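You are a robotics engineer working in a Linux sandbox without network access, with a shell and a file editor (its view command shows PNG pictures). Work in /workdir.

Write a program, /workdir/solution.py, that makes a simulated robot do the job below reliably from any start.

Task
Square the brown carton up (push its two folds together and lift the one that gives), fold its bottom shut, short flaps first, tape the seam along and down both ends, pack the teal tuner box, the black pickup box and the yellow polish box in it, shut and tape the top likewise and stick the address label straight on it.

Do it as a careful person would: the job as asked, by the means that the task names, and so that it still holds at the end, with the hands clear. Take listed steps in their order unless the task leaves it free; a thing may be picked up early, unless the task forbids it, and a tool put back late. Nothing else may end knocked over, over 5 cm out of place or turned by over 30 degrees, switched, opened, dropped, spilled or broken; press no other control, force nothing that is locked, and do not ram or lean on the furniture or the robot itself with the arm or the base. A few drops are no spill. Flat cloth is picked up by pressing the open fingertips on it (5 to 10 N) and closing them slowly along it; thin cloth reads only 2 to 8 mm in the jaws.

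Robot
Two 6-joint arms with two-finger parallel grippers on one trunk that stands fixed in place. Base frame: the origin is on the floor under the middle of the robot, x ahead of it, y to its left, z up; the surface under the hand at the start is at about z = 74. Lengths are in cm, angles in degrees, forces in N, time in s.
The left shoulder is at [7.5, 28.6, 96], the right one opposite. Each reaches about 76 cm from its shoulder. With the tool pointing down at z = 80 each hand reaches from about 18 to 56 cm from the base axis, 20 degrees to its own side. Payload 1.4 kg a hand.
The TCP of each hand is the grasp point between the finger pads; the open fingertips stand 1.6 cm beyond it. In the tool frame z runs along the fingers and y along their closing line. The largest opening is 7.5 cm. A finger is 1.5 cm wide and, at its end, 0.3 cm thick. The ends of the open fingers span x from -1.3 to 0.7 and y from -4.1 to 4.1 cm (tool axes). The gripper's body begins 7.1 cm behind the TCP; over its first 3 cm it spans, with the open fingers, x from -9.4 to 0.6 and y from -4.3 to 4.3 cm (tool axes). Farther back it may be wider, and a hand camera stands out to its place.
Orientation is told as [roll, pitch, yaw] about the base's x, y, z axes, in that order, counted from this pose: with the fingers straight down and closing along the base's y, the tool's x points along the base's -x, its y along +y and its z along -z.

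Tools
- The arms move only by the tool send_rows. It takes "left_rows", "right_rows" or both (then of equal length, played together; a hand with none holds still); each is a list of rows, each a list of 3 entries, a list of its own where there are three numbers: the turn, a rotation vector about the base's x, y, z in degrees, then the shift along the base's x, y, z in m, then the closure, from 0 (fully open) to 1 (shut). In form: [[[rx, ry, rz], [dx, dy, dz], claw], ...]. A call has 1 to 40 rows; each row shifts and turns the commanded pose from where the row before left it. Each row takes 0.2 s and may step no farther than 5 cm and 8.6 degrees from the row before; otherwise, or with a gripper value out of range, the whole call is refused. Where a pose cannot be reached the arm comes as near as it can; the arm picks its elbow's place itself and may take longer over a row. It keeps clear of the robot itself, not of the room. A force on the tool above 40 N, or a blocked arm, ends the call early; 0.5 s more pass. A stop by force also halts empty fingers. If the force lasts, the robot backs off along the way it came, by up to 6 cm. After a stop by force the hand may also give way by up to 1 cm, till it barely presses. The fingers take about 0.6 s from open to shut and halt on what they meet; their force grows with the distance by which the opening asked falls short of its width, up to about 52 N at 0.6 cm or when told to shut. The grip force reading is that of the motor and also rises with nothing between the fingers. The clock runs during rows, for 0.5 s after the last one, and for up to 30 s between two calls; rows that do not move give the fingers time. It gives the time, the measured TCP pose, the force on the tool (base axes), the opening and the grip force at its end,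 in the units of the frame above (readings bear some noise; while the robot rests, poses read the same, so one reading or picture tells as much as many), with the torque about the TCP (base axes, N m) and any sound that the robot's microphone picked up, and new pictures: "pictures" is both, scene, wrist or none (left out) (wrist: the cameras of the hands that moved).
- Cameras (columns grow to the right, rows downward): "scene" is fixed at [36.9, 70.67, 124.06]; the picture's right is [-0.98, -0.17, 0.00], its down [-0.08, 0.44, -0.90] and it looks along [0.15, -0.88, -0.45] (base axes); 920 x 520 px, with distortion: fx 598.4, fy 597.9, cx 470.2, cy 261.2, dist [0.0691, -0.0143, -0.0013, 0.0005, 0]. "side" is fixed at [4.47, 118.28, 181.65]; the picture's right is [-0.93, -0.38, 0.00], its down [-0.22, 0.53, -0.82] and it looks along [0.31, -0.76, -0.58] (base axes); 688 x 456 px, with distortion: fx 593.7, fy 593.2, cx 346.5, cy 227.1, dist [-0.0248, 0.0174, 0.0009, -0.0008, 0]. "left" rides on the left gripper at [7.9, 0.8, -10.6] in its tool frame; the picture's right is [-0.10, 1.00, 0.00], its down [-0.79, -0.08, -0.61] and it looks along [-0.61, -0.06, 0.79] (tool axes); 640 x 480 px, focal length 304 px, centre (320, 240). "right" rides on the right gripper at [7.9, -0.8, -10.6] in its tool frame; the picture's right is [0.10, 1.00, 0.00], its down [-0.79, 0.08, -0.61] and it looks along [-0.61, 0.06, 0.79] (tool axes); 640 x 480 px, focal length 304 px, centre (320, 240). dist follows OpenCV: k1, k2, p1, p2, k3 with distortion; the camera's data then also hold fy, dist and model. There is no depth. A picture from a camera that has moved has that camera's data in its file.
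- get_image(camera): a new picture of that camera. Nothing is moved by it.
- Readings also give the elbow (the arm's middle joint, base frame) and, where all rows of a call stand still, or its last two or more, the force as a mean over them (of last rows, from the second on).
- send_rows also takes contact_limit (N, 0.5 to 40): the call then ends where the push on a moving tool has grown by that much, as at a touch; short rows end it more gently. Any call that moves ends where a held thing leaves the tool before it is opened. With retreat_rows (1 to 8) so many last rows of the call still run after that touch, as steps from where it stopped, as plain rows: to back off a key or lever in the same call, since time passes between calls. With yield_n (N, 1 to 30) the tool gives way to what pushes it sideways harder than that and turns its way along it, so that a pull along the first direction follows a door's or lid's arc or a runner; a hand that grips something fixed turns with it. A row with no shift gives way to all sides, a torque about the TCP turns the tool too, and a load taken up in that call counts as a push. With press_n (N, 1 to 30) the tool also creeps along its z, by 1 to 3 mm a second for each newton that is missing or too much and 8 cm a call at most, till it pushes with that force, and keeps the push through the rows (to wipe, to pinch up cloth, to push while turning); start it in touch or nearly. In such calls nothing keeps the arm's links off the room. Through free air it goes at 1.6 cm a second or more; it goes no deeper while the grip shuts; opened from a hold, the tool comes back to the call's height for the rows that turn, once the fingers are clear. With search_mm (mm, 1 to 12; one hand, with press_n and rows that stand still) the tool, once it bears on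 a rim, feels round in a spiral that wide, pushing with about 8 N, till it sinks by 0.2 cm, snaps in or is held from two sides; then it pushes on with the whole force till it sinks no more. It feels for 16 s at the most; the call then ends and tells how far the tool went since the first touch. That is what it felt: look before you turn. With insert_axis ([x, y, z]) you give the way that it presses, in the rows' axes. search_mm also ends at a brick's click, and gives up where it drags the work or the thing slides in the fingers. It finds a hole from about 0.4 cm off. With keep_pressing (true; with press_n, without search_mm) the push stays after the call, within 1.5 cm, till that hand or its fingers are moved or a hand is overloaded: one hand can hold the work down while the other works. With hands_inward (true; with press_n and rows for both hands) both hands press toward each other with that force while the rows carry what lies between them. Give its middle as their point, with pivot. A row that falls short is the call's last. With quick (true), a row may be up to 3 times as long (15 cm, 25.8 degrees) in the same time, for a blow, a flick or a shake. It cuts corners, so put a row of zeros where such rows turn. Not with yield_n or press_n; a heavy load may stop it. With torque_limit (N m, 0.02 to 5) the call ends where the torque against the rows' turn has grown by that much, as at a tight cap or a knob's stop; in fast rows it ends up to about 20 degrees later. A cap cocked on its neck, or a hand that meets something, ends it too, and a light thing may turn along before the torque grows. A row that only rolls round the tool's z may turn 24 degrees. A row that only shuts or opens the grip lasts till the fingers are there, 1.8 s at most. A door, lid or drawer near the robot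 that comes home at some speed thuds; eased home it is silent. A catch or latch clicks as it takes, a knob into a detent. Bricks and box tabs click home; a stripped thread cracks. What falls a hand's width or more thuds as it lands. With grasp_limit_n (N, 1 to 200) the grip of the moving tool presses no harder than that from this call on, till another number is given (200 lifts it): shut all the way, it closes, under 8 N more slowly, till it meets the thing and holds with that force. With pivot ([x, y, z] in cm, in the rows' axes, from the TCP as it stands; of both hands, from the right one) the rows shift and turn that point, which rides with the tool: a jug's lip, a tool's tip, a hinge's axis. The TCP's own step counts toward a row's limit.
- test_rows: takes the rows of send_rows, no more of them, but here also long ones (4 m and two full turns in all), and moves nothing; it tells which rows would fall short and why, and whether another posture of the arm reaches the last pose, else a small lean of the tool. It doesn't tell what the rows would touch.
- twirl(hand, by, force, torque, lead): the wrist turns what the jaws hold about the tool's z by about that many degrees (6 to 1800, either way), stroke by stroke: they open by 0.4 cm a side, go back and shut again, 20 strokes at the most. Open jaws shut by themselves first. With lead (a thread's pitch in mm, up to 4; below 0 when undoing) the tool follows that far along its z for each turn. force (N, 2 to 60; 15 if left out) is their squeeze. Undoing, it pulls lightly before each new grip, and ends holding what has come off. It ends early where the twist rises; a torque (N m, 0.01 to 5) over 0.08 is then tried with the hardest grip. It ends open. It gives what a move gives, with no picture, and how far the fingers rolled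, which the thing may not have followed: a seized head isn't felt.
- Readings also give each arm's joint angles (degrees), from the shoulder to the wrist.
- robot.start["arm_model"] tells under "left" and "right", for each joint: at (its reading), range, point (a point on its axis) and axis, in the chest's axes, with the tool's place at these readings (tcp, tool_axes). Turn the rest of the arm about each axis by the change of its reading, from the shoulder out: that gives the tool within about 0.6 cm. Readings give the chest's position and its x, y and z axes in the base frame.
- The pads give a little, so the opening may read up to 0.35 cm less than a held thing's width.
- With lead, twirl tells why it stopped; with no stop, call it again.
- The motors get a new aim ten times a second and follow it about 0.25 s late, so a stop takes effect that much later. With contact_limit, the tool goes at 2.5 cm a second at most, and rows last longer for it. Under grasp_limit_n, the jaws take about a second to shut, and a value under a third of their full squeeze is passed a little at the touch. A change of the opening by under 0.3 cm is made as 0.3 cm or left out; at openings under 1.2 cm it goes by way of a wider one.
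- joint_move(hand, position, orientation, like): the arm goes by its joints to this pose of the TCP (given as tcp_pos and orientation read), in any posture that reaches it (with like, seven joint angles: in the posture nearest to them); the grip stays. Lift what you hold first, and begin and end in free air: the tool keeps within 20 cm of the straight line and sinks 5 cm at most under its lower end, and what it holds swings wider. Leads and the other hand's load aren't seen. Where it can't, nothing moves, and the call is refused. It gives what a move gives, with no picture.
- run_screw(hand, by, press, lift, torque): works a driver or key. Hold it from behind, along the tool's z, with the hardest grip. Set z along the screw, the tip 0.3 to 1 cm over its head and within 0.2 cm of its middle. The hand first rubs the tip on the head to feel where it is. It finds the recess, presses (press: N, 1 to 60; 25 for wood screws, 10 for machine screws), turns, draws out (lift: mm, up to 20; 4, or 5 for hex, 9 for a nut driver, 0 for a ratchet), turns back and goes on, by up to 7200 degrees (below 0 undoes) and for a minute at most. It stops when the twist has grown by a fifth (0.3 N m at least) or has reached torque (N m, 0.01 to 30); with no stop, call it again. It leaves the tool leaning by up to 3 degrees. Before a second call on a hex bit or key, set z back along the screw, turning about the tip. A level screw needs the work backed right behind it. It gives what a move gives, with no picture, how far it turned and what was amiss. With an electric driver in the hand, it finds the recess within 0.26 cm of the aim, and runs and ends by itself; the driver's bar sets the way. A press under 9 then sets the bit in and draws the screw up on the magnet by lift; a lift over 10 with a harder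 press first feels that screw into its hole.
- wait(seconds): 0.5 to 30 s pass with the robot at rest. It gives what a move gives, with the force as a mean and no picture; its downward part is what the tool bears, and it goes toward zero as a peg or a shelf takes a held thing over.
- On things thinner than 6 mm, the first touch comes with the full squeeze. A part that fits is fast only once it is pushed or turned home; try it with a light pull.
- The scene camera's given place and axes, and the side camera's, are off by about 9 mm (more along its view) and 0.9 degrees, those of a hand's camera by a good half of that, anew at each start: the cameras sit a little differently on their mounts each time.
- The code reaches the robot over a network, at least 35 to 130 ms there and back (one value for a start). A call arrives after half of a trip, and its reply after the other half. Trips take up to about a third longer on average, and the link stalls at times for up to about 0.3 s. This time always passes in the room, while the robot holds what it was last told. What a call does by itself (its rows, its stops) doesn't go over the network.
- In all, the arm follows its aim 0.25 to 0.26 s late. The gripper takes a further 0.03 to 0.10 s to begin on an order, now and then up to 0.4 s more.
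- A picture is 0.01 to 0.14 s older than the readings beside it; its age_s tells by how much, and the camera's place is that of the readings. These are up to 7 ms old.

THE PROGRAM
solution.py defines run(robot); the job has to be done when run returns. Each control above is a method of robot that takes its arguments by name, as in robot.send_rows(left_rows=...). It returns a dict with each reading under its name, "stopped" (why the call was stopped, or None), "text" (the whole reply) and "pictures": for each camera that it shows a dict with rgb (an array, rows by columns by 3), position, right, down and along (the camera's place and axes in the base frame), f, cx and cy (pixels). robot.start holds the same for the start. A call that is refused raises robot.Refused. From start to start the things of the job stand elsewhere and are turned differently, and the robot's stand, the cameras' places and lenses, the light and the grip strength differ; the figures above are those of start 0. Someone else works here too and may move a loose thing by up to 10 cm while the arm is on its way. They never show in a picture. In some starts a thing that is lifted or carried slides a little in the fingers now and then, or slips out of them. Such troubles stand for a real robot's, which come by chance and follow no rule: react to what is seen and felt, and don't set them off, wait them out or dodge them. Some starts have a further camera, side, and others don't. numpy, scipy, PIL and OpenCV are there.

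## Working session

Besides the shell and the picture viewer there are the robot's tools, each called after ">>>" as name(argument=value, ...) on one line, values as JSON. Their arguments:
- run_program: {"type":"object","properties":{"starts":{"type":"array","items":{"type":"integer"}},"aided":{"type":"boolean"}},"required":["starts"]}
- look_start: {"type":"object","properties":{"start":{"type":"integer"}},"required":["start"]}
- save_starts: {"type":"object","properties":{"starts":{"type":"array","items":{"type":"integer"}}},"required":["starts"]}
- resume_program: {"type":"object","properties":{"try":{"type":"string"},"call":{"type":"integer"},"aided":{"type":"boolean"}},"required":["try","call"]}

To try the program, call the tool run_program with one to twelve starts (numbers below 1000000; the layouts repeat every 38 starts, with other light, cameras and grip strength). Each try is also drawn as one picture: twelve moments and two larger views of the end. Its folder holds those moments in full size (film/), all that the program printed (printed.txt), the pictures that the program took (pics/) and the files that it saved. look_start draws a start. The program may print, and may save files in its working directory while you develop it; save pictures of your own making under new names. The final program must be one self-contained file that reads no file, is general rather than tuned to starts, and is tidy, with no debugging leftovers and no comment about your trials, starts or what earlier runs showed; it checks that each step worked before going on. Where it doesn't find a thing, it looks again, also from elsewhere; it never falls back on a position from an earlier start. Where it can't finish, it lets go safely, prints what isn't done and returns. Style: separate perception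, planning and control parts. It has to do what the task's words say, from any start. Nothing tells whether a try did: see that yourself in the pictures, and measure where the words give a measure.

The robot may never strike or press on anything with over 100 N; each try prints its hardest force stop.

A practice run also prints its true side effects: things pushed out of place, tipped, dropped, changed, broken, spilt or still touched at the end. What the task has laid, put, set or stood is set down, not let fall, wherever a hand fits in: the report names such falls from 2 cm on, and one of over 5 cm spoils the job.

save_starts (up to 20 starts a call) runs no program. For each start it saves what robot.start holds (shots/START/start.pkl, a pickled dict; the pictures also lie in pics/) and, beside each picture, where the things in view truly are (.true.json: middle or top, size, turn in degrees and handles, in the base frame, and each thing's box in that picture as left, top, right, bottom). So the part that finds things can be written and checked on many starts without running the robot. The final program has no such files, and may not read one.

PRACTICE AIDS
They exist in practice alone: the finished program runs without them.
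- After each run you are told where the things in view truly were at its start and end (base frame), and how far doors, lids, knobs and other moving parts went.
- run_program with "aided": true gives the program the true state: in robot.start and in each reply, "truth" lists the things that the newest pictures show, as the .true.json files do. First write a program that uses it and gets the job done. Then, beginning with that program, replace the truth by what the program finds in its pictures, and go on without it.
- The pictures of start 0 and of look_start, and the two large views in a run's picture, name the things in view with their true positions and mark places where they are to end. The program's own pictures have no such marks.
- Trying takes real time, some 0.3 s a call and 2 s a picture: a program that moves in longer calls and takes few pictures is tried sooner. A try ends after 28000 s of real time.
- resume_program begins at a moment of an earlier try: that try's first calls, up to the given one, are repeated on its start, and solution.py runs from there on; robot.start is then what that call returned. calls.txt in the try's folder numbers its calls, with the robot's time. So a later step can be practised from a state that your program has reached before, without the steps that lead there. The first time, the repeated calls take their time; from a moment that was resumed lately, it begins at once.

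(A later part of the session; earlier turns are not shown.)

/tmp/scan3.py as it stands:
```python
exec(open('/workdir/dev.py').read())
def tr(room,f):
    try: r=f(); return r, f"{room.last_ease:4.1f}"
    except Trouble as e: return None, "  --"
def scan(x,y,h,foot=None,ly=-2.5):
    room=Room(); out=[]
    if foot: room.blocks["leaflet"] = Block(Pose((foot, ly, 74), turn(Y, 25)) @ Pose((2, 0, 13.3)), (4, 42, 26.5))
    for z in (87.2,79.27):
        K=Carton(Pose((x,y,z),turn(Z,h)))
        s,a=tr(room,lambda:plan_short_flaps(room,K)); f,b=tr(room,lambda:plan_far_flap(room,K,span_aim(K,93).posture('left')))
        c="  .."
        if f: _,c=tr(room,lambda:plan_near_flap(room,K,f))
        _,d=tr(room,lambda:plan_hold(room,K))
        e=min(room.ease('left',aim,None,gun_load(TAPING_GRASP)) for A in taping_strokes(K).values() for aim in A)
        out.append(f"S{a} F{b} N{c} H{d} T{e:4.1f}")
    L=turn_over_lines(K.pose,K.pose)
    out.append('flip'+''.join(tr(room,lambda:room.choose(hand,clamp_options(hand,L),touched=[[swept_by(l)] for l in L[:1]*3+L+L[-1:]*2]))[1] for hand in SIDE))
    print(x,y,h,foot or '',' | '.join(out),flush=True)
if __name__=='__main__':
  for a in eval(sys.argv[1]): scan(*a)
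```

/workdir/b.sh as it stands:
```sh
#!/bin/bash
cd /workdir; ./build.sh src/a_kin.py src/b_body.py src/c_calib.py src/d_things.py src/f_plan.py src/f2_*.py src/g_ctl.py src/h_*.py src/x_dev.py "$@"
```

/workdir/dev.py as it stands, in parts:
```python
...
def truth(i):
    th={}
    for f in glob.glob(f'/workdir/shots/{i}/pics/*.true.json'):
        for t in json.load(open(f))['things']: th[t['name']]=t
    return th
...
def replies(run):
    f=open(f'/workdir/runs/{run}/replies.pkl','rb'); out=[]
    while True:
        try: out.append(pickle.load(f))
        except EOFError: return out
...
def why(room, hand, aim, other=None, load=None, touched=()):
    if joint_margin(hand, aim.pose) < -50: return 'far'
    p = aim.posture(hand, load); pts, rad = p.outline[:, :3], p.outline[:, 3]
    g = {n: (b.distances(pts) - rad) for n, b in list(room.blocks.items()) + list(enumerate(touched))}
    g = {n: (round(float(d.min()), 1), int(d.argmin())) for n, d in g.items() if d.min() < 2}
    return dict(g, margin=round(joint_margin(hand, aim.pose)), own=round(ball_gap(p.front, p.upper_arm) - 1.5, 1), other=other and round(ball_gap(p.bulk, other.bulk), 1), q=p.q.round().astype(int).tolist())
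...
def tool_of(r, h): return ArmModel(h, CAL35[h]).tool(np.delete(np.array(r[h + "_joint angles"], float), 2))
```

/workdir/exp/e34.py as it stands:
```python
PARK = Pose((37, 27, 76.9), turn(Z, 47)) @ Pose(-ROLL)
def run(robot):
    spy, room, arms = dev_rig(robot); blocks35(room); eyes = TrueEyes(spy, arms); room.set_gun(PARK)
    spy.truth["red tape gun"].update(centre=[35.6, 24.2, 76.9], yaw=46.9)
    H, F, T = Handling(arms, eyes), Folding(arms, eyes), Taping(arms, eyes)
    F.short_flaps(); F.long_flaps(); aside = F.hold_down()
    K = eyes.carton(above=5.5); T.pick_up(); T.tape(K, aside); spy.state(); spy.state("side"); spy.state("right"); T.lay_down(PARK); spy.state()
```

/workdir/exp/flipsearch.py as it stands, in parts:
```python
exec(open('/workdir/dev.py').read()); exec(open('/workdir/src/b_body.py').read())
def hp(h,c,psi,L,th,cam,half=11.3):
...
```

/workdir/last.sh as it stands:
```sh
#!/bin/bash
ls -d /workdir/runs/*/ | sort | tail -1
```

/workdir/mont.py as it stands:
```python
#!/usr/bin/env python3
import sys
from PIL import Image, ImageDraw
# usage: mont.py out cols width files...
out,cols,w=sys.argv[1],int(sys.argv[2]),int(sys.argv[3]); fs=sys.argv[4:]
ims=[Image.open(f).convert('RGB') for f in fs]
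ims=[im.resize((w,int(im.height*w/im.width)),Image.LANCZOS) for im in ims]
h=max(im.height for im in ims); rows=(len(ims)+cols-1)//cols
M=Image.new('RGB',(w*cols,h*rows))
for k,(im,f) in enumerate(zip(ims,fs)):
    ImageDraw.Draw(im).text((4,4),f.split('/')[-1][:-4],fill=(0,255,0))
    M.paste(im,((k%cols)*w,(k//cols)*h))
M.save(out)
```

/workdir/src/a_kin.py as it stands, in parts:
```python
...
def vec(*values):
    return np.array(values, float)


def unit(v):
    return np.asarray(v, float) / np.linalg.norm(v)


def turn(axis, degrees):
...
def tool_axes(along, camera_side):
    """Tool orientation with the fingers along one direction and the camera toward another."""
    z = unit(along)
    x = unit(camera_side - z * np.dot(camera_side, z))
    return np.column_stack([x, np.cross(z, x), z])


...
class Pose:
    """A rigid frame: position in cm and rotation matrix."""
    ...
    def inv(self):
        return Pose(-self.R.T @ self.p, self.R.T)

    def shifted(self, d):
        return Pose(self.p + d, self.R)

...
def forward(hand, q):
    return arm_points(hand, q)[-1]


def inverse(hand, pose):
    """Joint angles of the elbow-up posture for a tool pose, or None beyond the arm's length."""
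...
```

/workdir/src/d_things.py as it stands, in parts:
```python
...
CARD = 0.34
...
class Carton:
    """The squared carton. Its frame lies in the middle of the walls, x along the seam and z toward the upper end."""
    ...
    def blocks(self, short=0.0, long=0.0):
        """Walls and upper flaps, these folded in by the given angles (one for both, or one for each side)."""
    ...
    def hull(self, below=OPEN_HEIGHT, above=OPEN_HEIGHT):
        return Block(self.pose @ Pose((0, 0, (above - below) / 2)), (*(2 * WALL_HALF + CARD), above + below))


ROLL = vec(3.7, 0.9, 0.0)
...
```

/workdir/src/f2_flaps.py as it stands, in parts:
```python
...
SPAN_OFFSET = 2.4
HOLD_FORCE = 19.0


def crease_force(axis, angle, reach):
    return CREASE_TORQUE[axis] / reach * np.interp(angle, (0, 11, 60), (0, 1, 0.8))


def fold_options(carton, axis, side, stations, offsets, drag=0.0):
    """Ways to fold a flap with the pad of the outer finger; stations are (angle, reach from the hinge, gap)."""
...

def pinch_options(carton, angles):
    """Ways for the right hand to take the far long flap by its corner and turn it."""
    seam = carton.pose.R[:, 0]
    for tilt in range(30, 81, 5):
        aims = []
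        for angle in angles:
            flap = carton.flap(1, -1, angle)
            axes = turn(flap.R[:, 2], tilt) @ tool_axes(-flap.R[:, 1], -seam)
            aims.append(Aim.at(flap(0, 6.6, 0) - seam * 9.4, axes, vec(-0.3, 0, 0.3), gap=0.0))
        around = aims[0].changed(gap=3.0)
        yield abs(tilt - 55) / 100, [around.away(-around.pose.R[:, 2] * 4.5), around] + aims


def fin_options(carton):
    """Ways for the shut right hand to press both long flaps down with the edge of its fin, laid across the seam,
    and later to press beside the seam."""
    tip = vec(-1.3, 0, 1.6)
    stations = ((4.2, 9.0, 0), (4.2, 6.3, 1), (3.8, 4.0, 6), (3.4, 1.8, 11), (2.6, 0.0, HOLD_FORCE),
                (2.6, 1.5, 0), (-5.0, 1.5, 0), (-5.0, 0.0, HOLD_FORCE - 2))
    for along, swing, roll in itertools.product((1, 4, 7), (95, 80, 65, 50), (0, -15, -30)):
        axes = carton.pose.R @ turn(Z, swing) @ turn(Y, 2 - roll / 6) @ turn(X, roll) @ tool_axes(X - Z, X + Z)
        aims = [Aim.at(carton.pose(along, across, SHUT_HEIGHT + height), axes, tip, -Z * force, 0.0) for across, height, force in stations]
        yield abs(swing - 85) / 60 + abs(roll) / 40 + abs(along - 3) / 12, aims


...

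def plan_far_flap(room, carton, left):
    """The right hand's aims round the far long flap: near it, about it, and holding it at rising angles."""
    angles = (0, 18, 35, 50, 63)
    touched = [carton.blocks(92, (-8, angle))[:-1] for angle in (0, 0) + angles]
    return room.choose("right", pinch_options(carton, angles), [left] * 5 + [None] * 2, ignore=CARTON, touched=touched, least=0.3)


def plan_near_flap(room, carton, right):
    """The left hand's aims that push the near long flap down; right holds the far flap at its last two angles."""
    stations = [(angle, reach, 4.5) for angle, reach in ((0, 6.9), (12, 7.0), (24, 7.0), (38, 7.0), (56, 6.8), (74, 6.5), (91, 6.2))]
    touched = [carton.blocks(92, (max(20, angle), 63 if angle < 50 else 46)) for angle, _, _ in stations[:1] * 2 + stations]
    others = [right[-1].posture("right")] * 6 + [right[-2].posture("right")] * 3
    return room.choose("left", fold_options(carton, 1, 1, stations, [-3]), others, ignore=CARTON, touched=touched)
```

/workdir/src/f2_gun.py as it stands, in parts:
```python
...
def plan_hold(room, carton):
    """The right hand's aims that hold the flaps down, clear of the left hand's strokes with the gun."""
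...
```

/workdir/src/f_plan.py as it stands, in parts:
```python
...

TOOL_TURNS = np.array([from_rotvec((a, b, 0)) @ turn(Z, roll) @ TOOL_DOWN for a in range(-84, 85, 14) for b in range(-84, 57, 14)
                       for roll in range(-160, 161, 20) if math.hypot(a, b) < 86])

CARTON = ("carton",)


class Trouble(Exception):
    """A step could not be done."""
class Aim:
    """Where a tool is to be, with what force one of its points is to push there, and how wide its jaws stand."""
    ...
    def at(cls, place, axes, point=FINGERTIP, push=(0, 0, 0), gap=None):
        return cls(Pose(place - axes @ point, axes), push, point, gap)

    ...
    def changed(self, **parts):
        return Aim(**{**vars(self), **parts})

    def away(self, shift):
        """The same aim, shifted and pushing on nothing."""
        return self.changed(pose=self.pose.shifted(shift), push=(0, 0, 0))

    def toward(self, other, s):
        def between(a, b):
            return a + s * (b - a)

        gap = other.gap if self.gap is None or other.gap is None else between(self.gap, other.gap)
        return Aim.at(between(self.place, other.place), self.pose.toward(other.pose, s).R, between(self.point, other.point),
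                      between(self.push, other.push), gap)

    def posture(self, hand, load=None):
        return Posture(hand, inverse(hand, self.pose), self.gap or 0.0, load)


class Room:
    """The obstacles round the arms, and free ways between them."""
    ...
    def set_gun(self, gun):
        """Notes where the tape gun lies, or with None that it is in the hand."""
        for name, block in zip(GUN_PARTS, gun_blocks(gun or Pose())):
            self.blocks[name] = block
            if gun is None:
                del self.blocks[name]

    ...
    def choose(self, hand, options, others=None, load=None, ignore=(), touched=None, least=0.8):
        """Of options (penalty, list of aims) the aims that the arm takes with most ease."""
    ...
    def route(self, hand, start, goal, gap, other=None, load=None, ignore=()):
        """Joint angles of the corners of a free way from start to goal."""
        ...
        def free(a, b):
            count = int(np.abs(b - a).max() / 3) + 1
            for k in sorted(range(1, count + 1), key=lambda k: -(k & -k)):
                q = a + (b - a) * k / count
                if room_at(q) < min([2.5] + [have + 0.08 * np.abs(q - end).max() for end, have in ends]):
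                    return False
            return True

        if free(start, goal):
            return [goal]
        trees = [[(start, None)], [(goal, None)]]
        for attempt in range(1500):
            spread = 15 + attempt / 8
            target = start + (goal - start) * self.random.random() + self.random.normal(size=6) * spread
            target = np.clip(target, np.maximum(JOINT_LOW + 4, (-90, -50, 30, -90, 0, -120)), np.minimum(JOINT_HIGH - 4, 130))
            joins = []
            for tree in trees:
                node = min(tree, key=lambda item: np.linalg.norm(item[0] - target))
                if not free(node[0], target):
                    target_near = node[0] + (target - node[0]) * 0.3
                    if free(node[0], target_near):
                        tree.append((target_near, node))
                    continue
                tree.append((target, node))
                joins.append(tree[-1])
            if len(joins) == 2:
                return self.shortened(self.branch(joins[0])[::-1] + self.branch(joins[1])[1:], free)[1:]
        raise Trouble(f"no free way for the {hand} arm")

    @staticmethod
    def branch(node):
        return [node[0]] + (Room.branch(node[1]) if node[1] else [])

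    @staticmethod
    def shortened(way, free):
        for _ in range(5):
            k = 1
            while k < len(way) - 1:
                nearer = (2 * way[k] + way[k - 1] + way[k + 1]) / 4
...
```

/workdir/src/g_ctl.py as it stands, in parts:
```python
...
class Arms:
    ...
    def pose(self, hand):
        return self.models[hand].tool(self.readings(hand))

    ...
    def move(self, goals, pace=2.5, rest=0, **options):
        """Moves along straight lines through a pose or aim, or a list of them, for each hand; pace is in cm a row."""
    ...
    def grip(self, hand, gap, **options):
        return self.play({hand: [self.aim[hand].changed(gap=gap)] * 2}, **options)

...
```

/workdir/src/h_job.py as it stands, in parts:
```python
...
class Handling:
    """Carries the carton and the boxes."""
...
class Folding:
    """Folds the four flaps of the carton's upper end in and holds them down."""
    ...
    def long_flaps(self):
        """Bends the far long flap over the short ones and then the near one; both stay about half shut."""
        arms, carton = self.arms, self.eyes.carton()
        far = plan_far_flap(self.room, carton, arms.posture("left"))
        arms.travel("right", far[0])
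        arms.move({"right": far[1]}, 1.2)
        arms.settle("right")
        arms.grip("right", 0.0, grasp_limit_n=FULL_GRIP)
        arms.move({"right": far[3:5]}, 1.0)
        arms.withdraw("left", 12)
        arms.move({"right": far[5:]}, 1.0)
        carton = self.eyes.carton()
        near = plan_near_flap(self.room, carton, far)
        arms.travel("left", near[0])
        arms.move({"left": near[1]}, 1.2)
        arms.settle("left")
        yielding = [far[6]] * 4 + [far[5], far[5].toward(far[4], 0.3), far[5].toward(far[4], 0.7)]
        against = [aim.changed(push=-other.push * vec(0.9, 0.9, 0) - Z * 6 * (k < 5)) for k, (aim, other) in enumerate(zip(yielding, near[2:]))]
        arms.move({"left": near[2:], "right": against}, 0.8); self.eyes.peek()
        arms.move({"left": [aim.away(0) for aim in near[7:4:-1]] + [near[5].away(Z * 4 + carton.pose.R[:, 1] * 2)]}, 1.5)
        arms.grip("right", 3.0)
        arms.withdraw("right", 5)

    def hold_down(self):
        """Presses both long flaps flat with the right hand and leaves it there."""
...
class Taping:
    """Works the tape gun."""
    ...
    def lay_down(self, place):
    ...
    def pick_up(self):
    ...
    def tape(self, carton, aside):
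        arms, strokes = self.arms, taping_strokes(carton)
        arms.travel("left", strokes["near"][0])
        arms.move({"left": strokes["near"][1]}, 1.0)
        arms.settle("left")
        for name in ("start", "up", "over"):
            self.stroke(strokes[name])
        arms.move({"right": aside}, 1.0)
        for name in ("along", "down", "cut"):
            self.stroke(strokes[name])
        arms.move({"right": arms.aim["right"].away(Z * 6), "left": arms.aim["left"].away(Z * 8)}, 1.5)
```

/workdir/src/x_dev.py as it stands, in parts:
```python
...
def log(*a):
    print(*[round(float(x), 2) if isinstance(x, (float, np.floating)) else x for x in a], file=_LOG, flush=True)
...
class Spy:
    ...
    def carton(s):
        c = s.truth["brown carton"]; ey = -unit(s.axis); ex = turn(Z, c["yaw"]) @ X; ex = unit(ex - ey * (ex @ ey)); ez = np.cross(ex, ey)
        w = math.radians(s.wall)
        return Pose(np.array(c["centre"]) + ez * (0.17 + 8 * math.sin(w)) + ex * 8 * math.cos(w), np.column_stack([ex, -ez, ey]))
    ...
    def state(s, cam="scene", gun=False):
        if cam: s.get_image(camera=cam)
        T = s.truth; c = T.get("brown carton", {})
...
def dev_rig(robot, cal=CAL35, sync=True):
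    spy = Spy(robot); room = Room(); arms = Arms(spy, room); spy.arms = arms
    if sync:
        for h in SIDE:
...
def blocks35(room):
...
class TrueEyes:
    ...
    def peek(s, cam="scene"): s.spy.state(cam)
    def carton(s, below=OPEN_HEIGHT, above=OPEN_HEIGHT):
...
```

```bash
cd /workdir; python3 - <<'E'
s=open('/workdir/src/f2_flaps.py').read()
a=s.index("def pinch_options"); b=s.index("def fin_options")
s=s[:a]+'''def pinch_options(carton):
    """Ways for the right hand to take the far long flap by its corner, turn it, and push it on with the jaws ajar."""
    seam = carton.pose.R[:, 0]
    for tilt in range(30, 81, 5):
        aims = []
        for angle in FAR_FLAP_ANGLES:
            flap, held = carton.flap(1, -1, angle), carton.flap(1, -1, min(angle, PINCHED_UP_TO))
            axes = turn(held.R[:, 2], tilt) @ tool_axes(-held.R[:, 1], -seam)
            if angle <= PINCHED_UP_TO:
                aims.append(Aim.at(flap(0, 6.6, 0) - seam * 9.4, axes, vec(-0.3, 0, 0.3), gap=0.0))
            else:
                pad = vec(0.7, np.sign(axes[:, 1] @ held.R[:, 2]) * 1.3, 1.6)
                push = -flap.R[:, 2] * crease_force(1, angle, 5.6)
                aims.append(Aim.at(flap(0, 5.6, CARD / 2) - seam * 9.0, axes, pad, push, 2.6))
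        around = aims[0].changed(gap=3.0)
        yield abs(tilt - 55) / 100, [around.away(-around.pose.R[:, 2] * 4.5), around] + aims


'''+s[b:]
s=s.replace("HOLD_FORCE = 19.0\n","HOLD_FORCE = 19.0\nFAR_FLAP_ANGLES = (0, 18, 35, 45, 54, 68)\nPINCHED_UP_TO = 45\n")
a=s.index("def plan_far_flap")
s=s[:a]+'''def plan_far_flap(room, carton, left):
    """The right hand's aims at the far long flap: near it, about it, and at each of its angles."""
    touched = [carton.blocks(92, (-4, angle))[:-1] for angle in (0, 0) + FAR_FLAP_ANGLES]
    return room.choose("right", pinch_options(carton), [left] * 5 + [None] * 3, ignore=CARTON, touched=touched, least=0.3)


def plan_near_flap(room, carton, right):
    """The left hand's aims that push the near long flap down while the right hand holds the far one."""
    stations = [(angle, reach, 4.5) for angle, reach in ((0, 6.9), (12, 7.0), (24, 7.0), (38, 7.0), (56, 6.8), (74, 6.5), (91, 6.2))]
    touched = [carton.blocks(92, (max(20, angle), PINCHED_UP_TO)) for angle, _, _ in stations[:1] * 2 + stations]
    return room.choose("left", fold_options(carton, 1, 1, stations, [-3, -1]), right, ignore=CARTON, touched=touched)
'''
open('/workdir/src/f2_flaps.py','w').write(s)
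s=open('/workdir/src/h_job.py').read()
s=s.replace('''        arms.move({"right": far[5:]}, 1.0)
''','''        arms.move({"right": [far[5], far[5].changed(gap=far[6].gap)] + far[6:]}, 1.0); self.eyes.peek()
        arms.move({"right": [far[6].away(0), far[5].changed(gap=far[6].gap), far[5]]}, 1.0)
''')
s=s.replace("plan_near_flap(self.room, carton, far)",'plan_near_flap(self.room, carton, arms.posture("right"))')
s=s.replace("yielding = [far[6]] * 4 + [far[5], far[5].toward(far[4], 0.3), far[5].toward(far[4], 0.7)]","yielding = [far[5]] * 6 + [far[5].toward(far[4], 0.5)]")
open('/workdir/src/h_job.py','w').write(s)
E
sed -i 's/plan_near_flap(room,K,f)/plan_near_flap(room,K,f[5].posture("right"))/' /tmp/scan3.py
(python3 /tmp/scan3.py "[(38,3,39),(38,3,44),(38,6,44),(41,3,38)]" > /tmp/o1 &  python3 /tmp/scan3.py "[(41,-1,38),(44,3,39),(35,6,48),(41.6,2.7,40)]" > /tmp/o2; wait); cat /tmp/o1 /tmp/o2; ./b.sh exp/e34.py; python3 mock.py runs/064_start35 2>&1 | tail -5; grep -v "^#\|carton \[" /tmp/mock/log.txt | cut -c1-200
```

```text
38 3 39  S 1.3 F 1.9 N 3.0 H 1.5 T 3.5 | S 1.3 F 1.0 N 2.9 H 1.6 T 0.4 | flip 2.2 1.2
38 3 44  S 1.3 F 1.9 N 3.3 H 0.9 T 3.2 | S 1.3 F 1.0 N 3.3 H 1.1 T 1.7 | flip 3.2 2.2
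38 6 44  S 1.3 F 2.0 N 3.0 H 0.9 T 3.5 | S 1.3 F 1.1 N 2.9 H 1.5 T 1.7 | flip 2.7 2.2
41 3 38  S 1.3 F 2.0 N 3.0 H 1.2 T 3.5 | S 1.3 F 1.3 N 3.0 H 1.6 T 3.2 | flip 2.4 2.3
41 -1 38  S 1.3 F 1.9 N 3.0 H 0.9 T 3.6 | S 1.3 F 1.2 N 3.0 H 1.1 T 3.2 | flip 2.3 2.2
44 3 39  S 1.3 F 2.0 N 3.0 H 0.6 T 2.9 | S 1.3 F 1.9 N 3.0 H 0.8 T 3.4 | flip 2.3 2.9
35 6 48  S 1.3 F 1.9 N 3.4 H 0.9 T 1.7 | S 1.3 F 1.0 N 3.4 H 1.6 T 0.0 | flip 3.3 1.2
41.6 2.7 40  S 1.3 F 1.9 N 3.0 H 0.9 T 3.5 | S 1.3 F 1.8 N 3.0 H 1.1 T 3.4 | flip 2.3 2.3
    commands = {hand: self.commands_for(hand, track) for hand, track in tracks.items()}
                      ~~~~~~~~~~~~~~~~~^^^^^^^^^^^^^
  File "/workdir/solution.py", line 962, in commands_for
    raise Trouble(f"a place is out of the {hand} arm's reach")
<run_path>.Trouble: a place is out of the right arm's reach
carton at [41.62  2.73 79.2 ] 39.9
carton at [41.62  2.73 79.2 ] 39.9
carton at [41.62  2.73 79.2 ] 39.9
carton at [41.62  2.73 79.2 ] 39.9
fin 1.18 [ 1.   -5.    5.27] [ 0.12  0.67 -0.73]
carton at [41.62  2.73 79.2 ] 39.9
    gun [35.6, 24.2, 76.9] 46.9 0 [[30.4, 16.2, 76.9]] (seen)
   heard None (array([-5.16,  1.43,  1.19]), 'felt', array([-0.43,  0.28,  0.68]))
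   heard None (array([-5.13,  1.62,  4.91]), 'felt', array([ 0.38, -1.41, -0.99]))
   heard None (array([-7.62,  4.69,  2.67]), 'felt', array([ 0.32, -0.22,  0.18]))
   heard None (array([10.86,  0.45,  4.29]), 'felt', array([ 1.63, -0.22,  0.35]))
   heard None (array([5.83, 3.72, 4.36]), 'felt', array([ 3.26,  1.23, -0.19]))
   heard None (array([14.  ,  0.66,  0.01]), 'felt', array([ 1.5 , -0.71,  0.49]))
```

```bash
cd /workdir; python3 - <<'E'
s=open('/workdir/src/h_job.py').read()
s=s.replace('''arms.move({"right": arms.aim["right"].away(Z * 6), "left": arms.aim["left"].away(Z * 8)}, 1.5)''','''arms.move({"right": aside[1]}, 1.5)''')
open('/workdir/src/h_job.py','w').write(s)
E
./b.sh exp/e34.py; python3 mock.py runs/064_start35 2>&1 | tail -3
```

```text
mock ok; robot time 132 cpu 14
```

>>> resume_program(try="runs/064_start35", call=348, aided=true)

```text
start 35: the program crashed; ended at 556 s after 35 calls; force stops 0; side effects: none; picture: runs/065_start35/film.png
truly, at the start (base frame, cm): brown carton middle [46.5, 5.5, 74.2], turned -90.0 degrees; teal tuner box middle [42.6, -37.8, 76.0], turned 83.0 degrees; brown carton inside top [42.0, 5.5, 82.3], turned -90.0 degrees; black pickup box middle [34.5, -32.0, 75.7], turned -90.0 degrees; yellow polish box middle [48.4, -27.3, 75.7], turned 3.0 degrees; address label middle [63.5, -33.0, 81.5], turned -90.0 degrees; brown carton front bottom flap middle [37.4, 5.5, 74.2], turned to 0.0 degrees (shut 90.0, open 0.0); brown carton left bottom flap middle [37.8, 8.5, 74.8], turned to 0.0 degrees (shut 90.0, open 0.0); brown carton back bottom flap middle [37.4, -10.5, 75.1], turned to 0.0 degrees (shut 90.0, open 0.0); brown carton left wall middle [46.5, 8.5, 74.8], turned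 to 2.0 degrees (shut 90.0, open 0.0); brown carton back wall middle [46.5, -10.5, 75.1], turned to 178.0 degrees (shut 90.0, open 0.0); brown carton back top flap middle [55.6, -10.5, 75.1], turned to 0.0 degrees (shut 90.0, open 0.0); brown carton left top flap middle [55.2, 8.5, 74.8], turned to 0.0 degrees (shut 90.0, open 0.0); brown carton front top flap middle [55.6, 5.5, 74.2], turned to 0.0 degrees (shut 90.0, open 0.0); red tape gun middle [48.9, 27.2, 76.9], turned 5.0 degrees; label feeder middle [66.1, -33.0, 77.7], turned -90.0 degrees
truly, at the end (base frame, cm): brown carton middle [46.2, -2.4, 79.2], turned -142.0 degrees; teal tuner box middle [41.5, 8.8, 76.7], turned -147.0 degrees; black pickup box middle [46.3, 2.5, 76.5], turned 39.0 degrees; yellow polish box middle [43.9, 2.0, 79.8], turned 40.0 degrees; address label middle [63.5, -33.0, 81.5], turned -90.0 degrees; brown carton right top flap middle [35.5, -0.3, 84.2], turned to 86.3 degrees (shut 90.0, open 0.0); brown carton right wall middle [32.3, -2.8, 79.2], turned to 89.6 degrees (shut 90.0, open 0.0); brown carton front top flap middle [45.3, -1.2, 88.1], turned to 21.9 degrees (shut 90.0, open 0.0); brown carton back top flap middle [37.6, 8.5, 87.5], turned to 38.0 degrees (shut 90.0, open 0.0); brown carton right bottom flap middle [35.5, -0.3, 74.6], turned to 89.7 degrees (shut 90.0, open 0.0); brown carton front bottom flap middle [43.7, 0.8, 74.2], turned to 89.9 degrees (shut 90.0, open 0.0); brown carton back wall middle [36.1, 10.5, 79.3], turned to 90.4 degrees (shut 90.0, open 0.0); brown carton left top flap middle [46.8, 8.4, 84.2], turned to 85.6 degrees (shut 90.0, open 0.0); brown carton back bottom flap middle [38.6, 7.3, 74.2], turned to 89.9 degrees (shut 90.0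, open 0.0); red tape gun middle [35.1, 24.9, 76.9], turned 48.0 degrees; brown carton left bottom flap middle [46.8, 8.4, 74.5], turned to 89.7 degrees (shut 90.0, open 0.0)
truly, parts that move: brown carton front bottom flap turns from 90 (shut) to 0 (open) degrees: 0 at the start, 0 to 90 on the way, 89.9 at the end; brown carton left bottom flap turns from 90 (shut) to 0 (open) degrees: 0 at the start, 0 to 90 on the way, 89.7 at the end; brown carton back bottom flap turns from 90 (shut) to 0 (open) degrees: 0 at the start, 0 to 90.3 on the way, 89.9 at the end; brown carton left wall turns from 90 (shut) to 0 (open) degrees: 2 at the start, 2 to 89.6 on the way, 89.6 at the end; brown carton back wall turns from 90 (shut) to 0 (open) degrees: 178 at the start, 90.4 to 178 on the way, 90.4 at the end; brown carton back top flap turns from 90 (shut) to 0 (open) degrees: 0 at the start, 0 to 84.7 on the way, 38 at the end; brown carton left top flap turns from 90 (shut) to 0 (open) degrees: 0 at the start, 0 to 93.6 on the way, 85.6 at the end; brown carton front top flap turns from 90 (shut) to 0 (open) degrees: 0 at the start, -0.1 to 49 on the way, 21.9 at the end
Traceback (most recent call last):
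  File "solution.py", line 1333, in run
    F.short_flaps(); F.long_flaps(); aside = F.hold_down()
                                             ~~~~~~~~~~~^^
  File "solution.py", line 1178, in hold_down
    arms.travel("right", aims[0])
    ~~~~~~~~~~~^^^^^^^^^^^^^^^^^^
  File "solution.py", line 1020, in travel
    way += self.room.route(hand, way[0], inverse(hand, goal.pose), max(self.gap(hand), goal.gap or 0),
           ~~~~~~~~~~~~~~~^^^^^^^^^^^^^^^^^^^^^^^^^^^^^^^^^^^^^^^^^^^^^^^^^^^^^^^^^^^^^^^^^^^^^^^^^^^^
  File "solution.py", line 626, in route
    raise Trouble(f"no free way for the {hand} arm")
<run_path>.Trouble: no free way for the right arm
```

```bash
cd /workdir; cat > l.sh <<'E'
#!/bin/bash
# compact log: l.sh [width] [B|T]
sed 's/ B \[[^]]*\]//; s/  */ /g; s/\[ /[/g; s/ tip / /; s/\. / /g; s/\.\]/]/g; s/ carton / C /; s/ gap / g/' $(/workdir/last.sh)log.txt | cut -c1-${1:-130}
E
chmod +x l.sh; ./l.sh | sed -n '8,70p'
```

```text
#8 t505 l [49 10.9 91.23] [-13 -24 -45] F [-6 1 -1] g4.01 
#9 t509 l [43.02 6.03 86.16] [-12 -16 -46] F [-3 3 2] g4.01 
#9 t509 r [35.62 0.93 83.91] [43 0 -51] F [3 3 3] g1.63 
 C [46.9, -3.5, 79.2] -140.1 90 wall 89.6 T [74.9, 99.5, -0.1, 1.2]
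#11 t512 l [43.76 6.52 90.77] [-0 -28 -50] F [4 -2 -1] g7.49 
#12 t513 l [43.74 6.5 90.89] [0 -28 -50] F [2 -1 0] g7.49 
 C [46.9, -3.5, 79.2] -140.1 90 wall 89.6 T [38.0, 99.8, -0.1, 1.2]
#14 t516 l [40.53 3.97 84.17] [-0 -28 -50] F [-0 1 5] g7.49 
#15 t518 l [40.58 4.14 83.92] [0 -28 -50] F [-2 1 4] g7.49 
#15 t518 r [31.42 -2.58 93.66] [39 0 -50] F [2 -1 -3] g1.68 
 C [46.9, -3.5, 79.2] -140.1 90 wall 89.6 T [93.3, 93.6, -0.1, 1.2]
carton at [41.62 2.73 79.2 ] 39.9
#17 t524 r [37.11 -11.56 91.86] [0 -70 40] F [3 2 -0] g2.98 
#18 t526 r [40.42 -8.76 90.41] [1 -70 39] F [-3 -2 1] g2.98 
#19 t526 r [40.65 -8.82 90.43] [0 -70 39] F [-2 -1 1] g2.98 
#20 t528 r [40.71 -8.88 90.49] [-1 -70 40] F [-0 -0 1] g0.26 
#21 t531 r [38.29 -6.1 89.46] [-63 -51 97] F [-1 -4 2] g0.26 
#22 t532 l [37.04 8.36 94.86] [0 -28 -50] F [-0 0 -2] g7.49 
#23 t535 r [36.11 -3.29 87.37] [-74 -44 106] F [3 -2 5] g2.64 
 C [46.0, -3.2, 79.2] -145.1 90 wall 89.6 T [87.3, 86.8, 49.0, 1.1]
#25 t538 r [37.72 -4.78 89.14] [-72 -45 103] F [0 2 -1] g0.26 
 C [46.3, -3.0, 79.8] -143.1 92 wall 89.6 T [86.4, 85.6, 38.8, 1.1]
carton at [41.35 3.5 79.51] 36.89
#27 t543 l [33.33 7.53 95.82] [-12 12 34] F [-2 1 -0] g4.51 
#28 t544 l [33.37 7.49 92.22] [-12 11 35] F [-1 0 2] g4.51 
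#29 t549 l [38.49 0.87 86.62] [-41 9 29] F [3 -3 4] g4.46 
#29 t549 r [38 -5.4 89.03] [-67 -49 99] F [-0 2 0] g0.26 
 C [46.1, -3.2, 79.3] -143.1 90 wall 89.6 T [89.4, 89.4, 36.3, 84.7]
#31 t551 l [35.67 4.34 95.26] [-24 11 32] F [0 -1 -2] g4.51 
#32 t552 r [38.09 -5.6 89.09] [-68 -47 100] F [1 1 -3] g2.98 
#33 t553 r [33.86 -7.79 90.27] [-68 -46 100] F [2 1 -3] g2.95 
 C [46.1, -3.3, 79.2] -143.1 90 wall 89.6 T [85.6, 86.3, 21.9, 38.0]
carton at [41.15 3.2 79.2 ] 36.9
#35 t556 l [30.48 24.06 100.63] [0 -10 -0] F [2 0 0] g4.51 
fin 1.57 [1 -5 5.27] [0.12 0.67 -0.73]
```

```bash
cd /workdir; R=$(./last.sh); ls $R/pics | grep scene.png | tr '\n' ' '; cat > /tmp/s.py <<'E'
exec(open('/workdir/dev.py').read())
for n,r,T in replies('065_start35'):
    if n in (20,21,22,23,25,29):
        fl=T["brown carton front top flap"]; piv=vec(*fl["pivot"]); ax=unit(fl["axis"]); ax*=np.sign(ax[0]); out=np.cross(ax,Z); a=math.radians(fl["now"])
        al=Z*math.cos(a)-out*math.sin(a); nn=out*math.cos(a)+Z*math.sin(a); F=Pose(piv,np.column_stack([ax,al,nn])); P=tool_of(r,'right'); g=r['right_finger_gap']/2
        print(n,fl['now'],'tool y',F.R.T@P.R[:,1], F.inv()(P([(x,y,z) for y in (g,-g) for x,z in ((0.7,1.6),(-1.3,1.6),(0.7,-1),(-3.5,-1))])).round(1).tolist())
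E
python3 /tmp/s.py
```

```text
407_scene.png 410_scene.png 417_scene.png 420_scene.png 423_scene.png 431_scene.png 433_scene.png 437_scene.png 441_scene.png 20 0.1 tool y [-0. -0. -1.] [[-8.5, 5.3, 0.1], [-7.9, 7.1, 0.1], [-11.0, 6.1, 0.1], [-9.6, 10.1, 0.1], [-8.5, 5.3, 0.4], [-7.9, 7.1, 0.4], [-11.0, 6.1, 0.4], [-9.6, 10.1, 0.4]]
21 33.2 tool y [ 0.   -0.01 -1.  ] [[-8.6, 5.2, -0.1], [-7.9, 7.1, -0.2], [-11.0, 6.1, -0.2], [-9.6, 10.1, -0.2], [-8.6, 5.2, 0.1], [-7.9, 7.1, 0.1], [-11.0, 6.1, 0.1], [-9.6, 10.1, 0.1]]
22 33.2 tool y [ 0.   -0.01 -1.  ] [[-8.6, 5.2, -0.1], [-7.9, 7.1, -0.2], [-11.0, 6.1, -0.2], [-9.6, 10.1, -0.2], [-8.6, 5.2, 0.1], [-7.9, 7.1, 0.1], [-11.0, 6.1, 0.1], [-9.6, 10.1, 0.1]]
23 48.9 tool y [-0.03  0.09 -1.  ] [[-8.4, 5.4, -2.8], [-8.0, 7.3, -2.6], [-11.0, 6.0, -2.6], [-10.0, 10.1, -2.3], [-8.3, 5.1, -0.1], [-7.9, 7.1, 0.0], [-10.9, 5.8, 0.0], [-9.9, 9.8, 0.3]]
25 38.8 tool y [-0.02 -0.05 -1.  ] [[-8.2, 4.5, -0.2], [-7.7, 6.5, -0.3], [-10.7, 5.3, -0.2], [-9.6, 9.3, -0.4], [-8.2, 4.6, 0.1], [-7.7, 6.5, -0.0], [-10.7, 5.3, 0.1], [-9.5, 9.3, -0.1]]
29 36.3 tool y [-0.03 -0.02 -1.  ] [[-8.1, 4.6, 0.2], [-7.5, 6.5, 0.1], [-10.6, 5.4, 0.2], [-9.3, 9.4, 0.1], [-8.1, 4.6, 0.4], [-7.5, 6.5, 0.4], [-10.6, 5.4, 0.5], [-9.3, 9.4, 0.4]]
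```

```bash
cd /workdir; cat > /tmp/s.py <<'E'
exec(open('/workdir/dev.py').read())
import time
n,r,T=replies('065_start35')[-1]
room=Room(); K=Carton(Pose((41.15,3.2,79.2),turn(Z,36.9))); room.blocks['carton']=K.hull(above=12)
A=plan_hold(room,K); s=Aim(tool_of(r,'right'),gap=3); L=Aim(tool_of(r,'left'),gap=4.5).posture('left')
print(why(room,'right',s,L)); print(why(room,'right',A[0],L))
E
python3 /tmp/s.py
```

```text
{'carton': (0.9, 1), 'margin': 9, 'own': 11.7, 'other': 24.8, 'q': [56, -1, 166, -58, 118, -33]}
{'margin': 20, 'own': 20.3, 'other': 11.4, 'q': [31, 46, 62, 68, 47, 96]}
```

```bash
cd /workdir; python3 - <<'E'
s=open('/workdir/src/f_plan.py').read()
a=s.index("        if free(start, goal):\n            return [goal]"); b=s.index("    @staticmethod\n    def branch")
s=s[:a]+'''        if free(start, goal):
            return [goal]
        trees = [[(start, None)], [(goal, None)]]
        for attempt in range(1600):
            tree, facing = trees[attempt % 2], trees[1 - attempt % 2]
            if attempt % 4 < 2:
                node = tree[self.random.integers(len(tree))]
                target = inverse(hand, forward(hand, node[0]).shifted(self.random.normal((0, 0, 5), 4)))
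            else:
                target = start + (goal - start) * self.random.random() + self.random.normal(size=6) * (15 + attempt / 20)
                node = min(tree, key=lambda item: np.linalg.norm(item[0] - target))
                target = node[0] + (target - node[0]) * self.random.choice((0.3, 1.0))
            if target is None or (np.clip(target, WAY_LOW, WAY_HIGH) != target).any() or not free(node[0], target):
                continue
            tree.append((target, node))
            nearest = min(facing, key=lambda item: np.linalg.norm(item[0] - target))
            if free(target, nearest[0]):
                way = self.branch(tree[-1])[::-1] + self.branch(nearest)
                return self.shortened(way[::-1] if attempt % 2 else way, free)[1:]
        raise Trouble(f"no free way for the {hand} arm")

'''+s[b:]
s=s.replace('CARTON = ("carton",)','CARTON = ("carton",)\nWAY_LOW, WAY_HIGH = vec(-90, -50, 30, -85, 6, -114), vec(130, 114, 171, 85, 174, 114)')
a=s.index("TOOL_TURNS ="); b=s.index('CARTON = ("carton",)')
s=s[:a]+s[b:]
open('/workdir/src/f_plan.py','w').write(s)
s=open('/workdir/src/f2_flaps.py').read()
s=s.replace("vec(-0.3, 0, 0.3), gap=0.0))","vec(-0.3, 0, 0.3), -Z * max(0, angle - 20) / 3.5, 0.0))")
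s=s.replace('''                push = -flap.R[:, 2] * crease_force(1, angle, 5.6)
                aims.append(Aim.at(flap(0, 5.6, CARD / 2) - seam * 9.0, axes, pad, push, 2.6))''','''                aims.append(Aim.at(flap(0, 5.4, CARD / 2) - seam * 8.5, axes, pad, -Z * 13, 2.6))''')
s=s.replace("FAR_FLAP_ANGLES = (0, 18, 35, 45, 54, 68)","FAR_FLAP_ANGLES = (0, 18, 35, 45, 56, 71)")
open('/workdir/src/f2_flaps.py','w').write(s)
s=open('/workdir/src/h_job.py').read()
s=s.replace("aim.changed(push=-other.push * vec(0.9, 0.9, 0) - Z * 6 * (k < 5)) for k, (aim, other) in enumerate(zip(yielding, near[2:]))","aim.changed(push=aim.push - other.push * vec(0.9, 0.9, 0)) for aim, other in zip(yielding, near[2:])")
s=s.replace('''        arms.grip("right", 3.0)
''','''        arms.move({"right": far[4].changed(gap=3.0).away(0)}, rest=1)
''')
open('/workdir/src/h_job.py','w').write(s)
E
cat >> /tmp/s.py <<'E'
for k in range(4):
    t=time.time(); w=room.route('right',inverse('right',s.pose),inverse('right',A[0].pose),3,L); print(len(w),round(time.time()-t,1),[forward('right',q).p.round().tolist() for q in w])
E
python3 /tmp/s.py; sed -n '/^36[2-7] /p' runs/065*/calls.txt | cut -c1-50
cat > exp/e35.py <<'E'
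PARK = Pose((37, 27, 76.9), turn(Z, 47)) @ Pose(-ROLL)
def run(robot):
    spy, room, arms = dev_rig(robot); blocks35(room); eyes = TrueEyes(spy, arms); room.set_gun(PARK)
    spy.truth["red tape gun"].update(centre=[35.6, 24.2, 76.9], yaw=46.9)
    H, F, T = Handling(arms, eyes), Folding(arms, eyes), Taping(arms, eyes)
    arms.move({"left": arms.aim["left"].changed(push=-Z * 6, point=vec(0.7, 0, 1.6))})
    F.long_flaps(); aside = F.hold_down()
    K = eyes.carton(above=5.5); T.pick_up(); T.tape(K, aside); spy.state(); spy.state("side"); spy.state("right"); T.lay_down(PARK); spy.state()
E
./b.sh exp/e35.py; python3 mock.py runs/065_start35 15 2>&1 | tail -3
```

```text
{'carton': (0.9, 1), 'margin': 9, 'own': 11.7, 'other': 24.8, 'q': [56, -1, 166, -58, 118, -33]}
{'margin': 20, 'own': 20.3, 'other': 11.4, 'q': [31, 46, 62, 68, 47, 96]}
4 0.2 [[28.0, -13.0, 96.0], [34.0, 1.0, 96.0], [39.0, 4.0, 96.0], [39.0, 7.0, 96.0]]
3 0.1 [[30.0, -11.0, 95.0], [35.0, 2.0, 105.0], [39.0, 7.0, 96.0]]
3 0.2 [[30.0, -11.0, 95.0], [37.0, 7.0, 101.0], [39.0, 7.0, 96.0]]
4 0.2 [[31.0, -10.0, 95.0], [30.0, -5.0, 98.0], [30.0, 4.0, 98.0], [39.0, 7.0, 96.0]]
362 515.6 s send_rows
363 518.0 s send_rows
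364 518.0 s get_image
365 524.3 s send_rows
366 525.7 s send_rows
367 526.4 s send_rows
mock ok; robot time 111 cpu 3
```

>>> resume_program(try="runs/065_start35", call=364, aided=true)

```text
start 35: the program ran to its end; ended at 638 s after 58 calls; force stops 0; side effects: none; picture: runs/066_start35/film.png
truly, at the start (base frame, cm): brown carton middle [46.5, 5.5, 74.2], turned -90.0 degrees; teal tuner box middle [42.6, -37.8, 76.0], turned 83.0 degrees; brown carton inside top [42.0, 5.5, 82.3], turned -90.0 degrees; black pickup box middle [34.5, -32.0, 75.7], turned -90.0 degrees; yellow polish box middle [48.4, -27.3, 75.7], turned 3.0 degrees; address label middle [63.5, -33.0, 81.5], turned -90.0 degrees; brown carton front bottom flap middle [37.4, 5.5, 74.2], turned to 0.0 degrees (shut 90.0, open 0.0); brown carton left bottom flap middle [37.8, 8.5, 74.8], turned to 0.0 degrees (shut 90.0, open 0.0); brown carton back bottom flap middle [37.4, -10.5, 75.1], turned to 0.0 degrees (shut 90.0, open 0.0); brown carton left wall middle [46.5, 8.5, 74.8], turned to 2.0 degrees (shut 90.0, open 0.0); brown carton back wall middle [46.5, -10.5, 75.1], turned to 178.0 degrees (shut 90.0, open 0.0); brown carton back top flap middle [55.6, -10.5, 75.1], turned to 0.0 degrees (shut 90.0, open 0.0); brown carton left top flap middle [55.2, 8.5, 74.8], turned to 0.0 degrees (shut 90.0, open 0.0); brown carton front top flap middle [55.6, 5.5, 74.2], turned to 0.0 degrees (shut 90.0, open 0.0); red tape gun middle [48.9, 27.2, 76.9], turned 5.0 degrees; label feeder middle [66.1, -33.0, 77.7], turned -90.0 degrees
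truly, at the end (base frame, cm): brown carton middle [46.4, -2.5, 79.2], turned -142.0 degrees; address label middle [63.5, -33.0, 81.5], turned -90.0 degrees; brown carton front top flap middle [43.9, 0.7, 84.3], turned to 90.3 degrees (shut 90.0, open 0.0); brown carton left top flap middle [47.0, 8.3, 83.9], turned to 90.0 degrees (shut 90.0, open 0.0); brown carton back top flap middle [38.8, 7.1, 84.3], turned to 90.2 degrees (shut 90.0, open 0.0); brown carton right top flap middle [35.8, -0.5, 83.9], turned to 90.0 degrees (shut 90.0, open 0.0); brown carton back wall middle [36.3, 10.3, 79.2], turned to 90.3 degrees (shut 90.0, open 0.0); red tape gun middle [35.1, 24.7, 76.9], turned 48.0 degrees; brown carton left wall middle [50.2, 10.8, 79.2], turned to 89.7 degrees (shut 90.0, open 0.0); brown carton right wall middle [32.6, -3.0, 79.2], turned to 89.7 degrees (shut 90.0, open 0.0); brown carton back bottom flap middle [38.8, 7.1, 74.2], turned to 90.0 degrees (shut 90.0, open 0.0); grey bar magnet middle [37.5, 43.5, 74.4], turned -90.0 degrees; grey bar magnet middle [42.5, 43.5, 74.4], turned -90.0 degrees; wound coil middle [49.0, 43.0, 74.7], turned -90.0 degrees; leaflet middle [76.4, -2.5, 87.3], turned -90.0 degrees; wound coil middle [55.0, 43.0, 74.7], turned -90.0 degrees
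truly, parts that move: brown carton front bottom flap turns from 90 (shut) to 0 (open) degrees: 0 at the start, 0 to 90 on the way, 90 at the end; brown carton left bottom flap turns from 90 (shut) to 0 (open) degrees: 0 at the start, 0 to 89.7 on the way, 89.7 at the end; brown carton back bottom flap turns from 90 (shut) to 0 (open) degrees: 0 at the start, 0 to 90 on the way, 90 at the end; brown carton left wall turns from 90 (shut) to 0 (open) degrees: 2 at the start, 2 to 89.7 on the way, 89.7 at the end; brown carton back wall turns from 90 (shut) to 0 (open) degrees: 178 at the start, 90.3 to 178 on the way, 90.3 at the end; brown carton back top flap turns from 90 (shut) to 0 (open) degrees: 0 at the start, 0 to 90.2 on the way, 90.2 at the end; brown carton left top flap turns from 90 (shut) to 0 (open) degrees: 0 at the start, 0 to 93.6 on the way, 90 at the end; brown carton front top flap turns from 90 (shut) to 0 (open) degrees: 0 at the start, -0.1 to 90.3 on the way, 90.3 at the end
```

```bash
cd /workdir; ./l.sh 170 | grep -v "^#" | awk '{if ($1=="C") {if ($0==p) next; p=$0} print}' | sed 's/array//g'; R=$(./last.sh); ls $R/pics | grep png | tail -5 | tr '\n' ' '; ./mont.py pics/m.png 2 600 $(ls $R/pics/*.png | tail -4)
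```

```text
 C [46.9, -3.5, 79.2] -140.1 90 wall 89.6 T [93.2, 93.5, -0.1, 1.2]
carton at [41.62 2.73 79.2 ] 39.9
 C [46.7, -3.5, 79.2] -141.1 90 wall 89.6 T [88.4, 88.2, 65.7, 1.1]
 C [46.2, -3.3, 79.3] -143.1 90 wall 89.6 T [86.9, 86.3, 43.7, 1.1]
carton at [41.25 3.2 79.3 ] 36.9
 C [46.3, -3.3, 79.4] -143.1 90 wall 89.6 T [89.5, 89.5, 38.8, 87.1]
 C [46.3, -3.3, 79.2] -143.1 90 wall 89.6 T [85.8, 86.5, 31.6, 39.6]
carton at [41.35 3.2 79.2 ] 36.9
fin 1.56 [1 -5 5.27] [0.12 0.67 -0.73]
 C [46.3, -3.3, 79.2] -143.1 90 wall 89.6 T [89.4, 89.4, 83.6, 84.7]
carton at [41.35 3.2 79.2 ] 36.9
 C [46.3, -3.3, 79.2] -143.1 90 wall 89.6 T [89.4, 89.4, 83.7, 84.7]
 gun [35.6, 24.2, 76.9] 46.9 0 [[30.4, 16.2, 76.9]] (old)
 ['heard: rip']
 C [46.3, -3.4, 79.2] -143.1 90 wall 89.7 T [89.7, 89.7, 89.4, 86.0]
 heard rip (([-11.6 , 0.03, 0.73]), 'felt', ([7.41, -2.87, -3.62]))
 ['heard: rip']
 C [46.3, -3.4, 79.2] -143.1 90 wall 89.7 T [89.7, 89.7, 89.6, 86.0]
 heard rip (([-11.64, 0.04, 4.39]), 'felt', ([6.68, 1.42, 1.77]))
 ['heard: rip, rip']
 C [46.4, -3.4, 79.2] -143.1 90 wall 89.7 T [89.9, 89.9, 90.1, 90.2]
 heard rip, rip (([-7.6 , 0.04, 6.18]), 'felt', ([0.33, 5.14, -4.69]))
 ['heard: rip, rip, rip']
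 ['heard: rip, rip, rip']
 C [46.4, -3.4, 79.2] -143.1 90 wall 89.7 T [89.9, 90.0, 90.2, 90.2]
 heard rip, rip, rip (([10.33, -0.41, 6.07]), 'felt', ([1.56, 3.19, -6.18]))
 ['heard: rip, rip']
 C [46.4, -3.4, 79.2] -143.1 90 wall 89.7 T [90.0, 90.0, 90.3, 90.2]
 heard rip, rip (([11.78, 0.03, 0.48]), 'felt', ([-4.88, 2.99, 1.56]))
 ['heard: snap']
 C [46.3, -3.4, 79.2] -143.1 90 wall 89.7 T [90.0, 90.0, 90.3, 90.2]
 heard snap (([16.02, -0.68, -0.21]), 'felt', ([2.07, 6.79, 3.08]))
454_scene.png 475_scene.png 476_side.png 477_right.png 485_scene.png 
```

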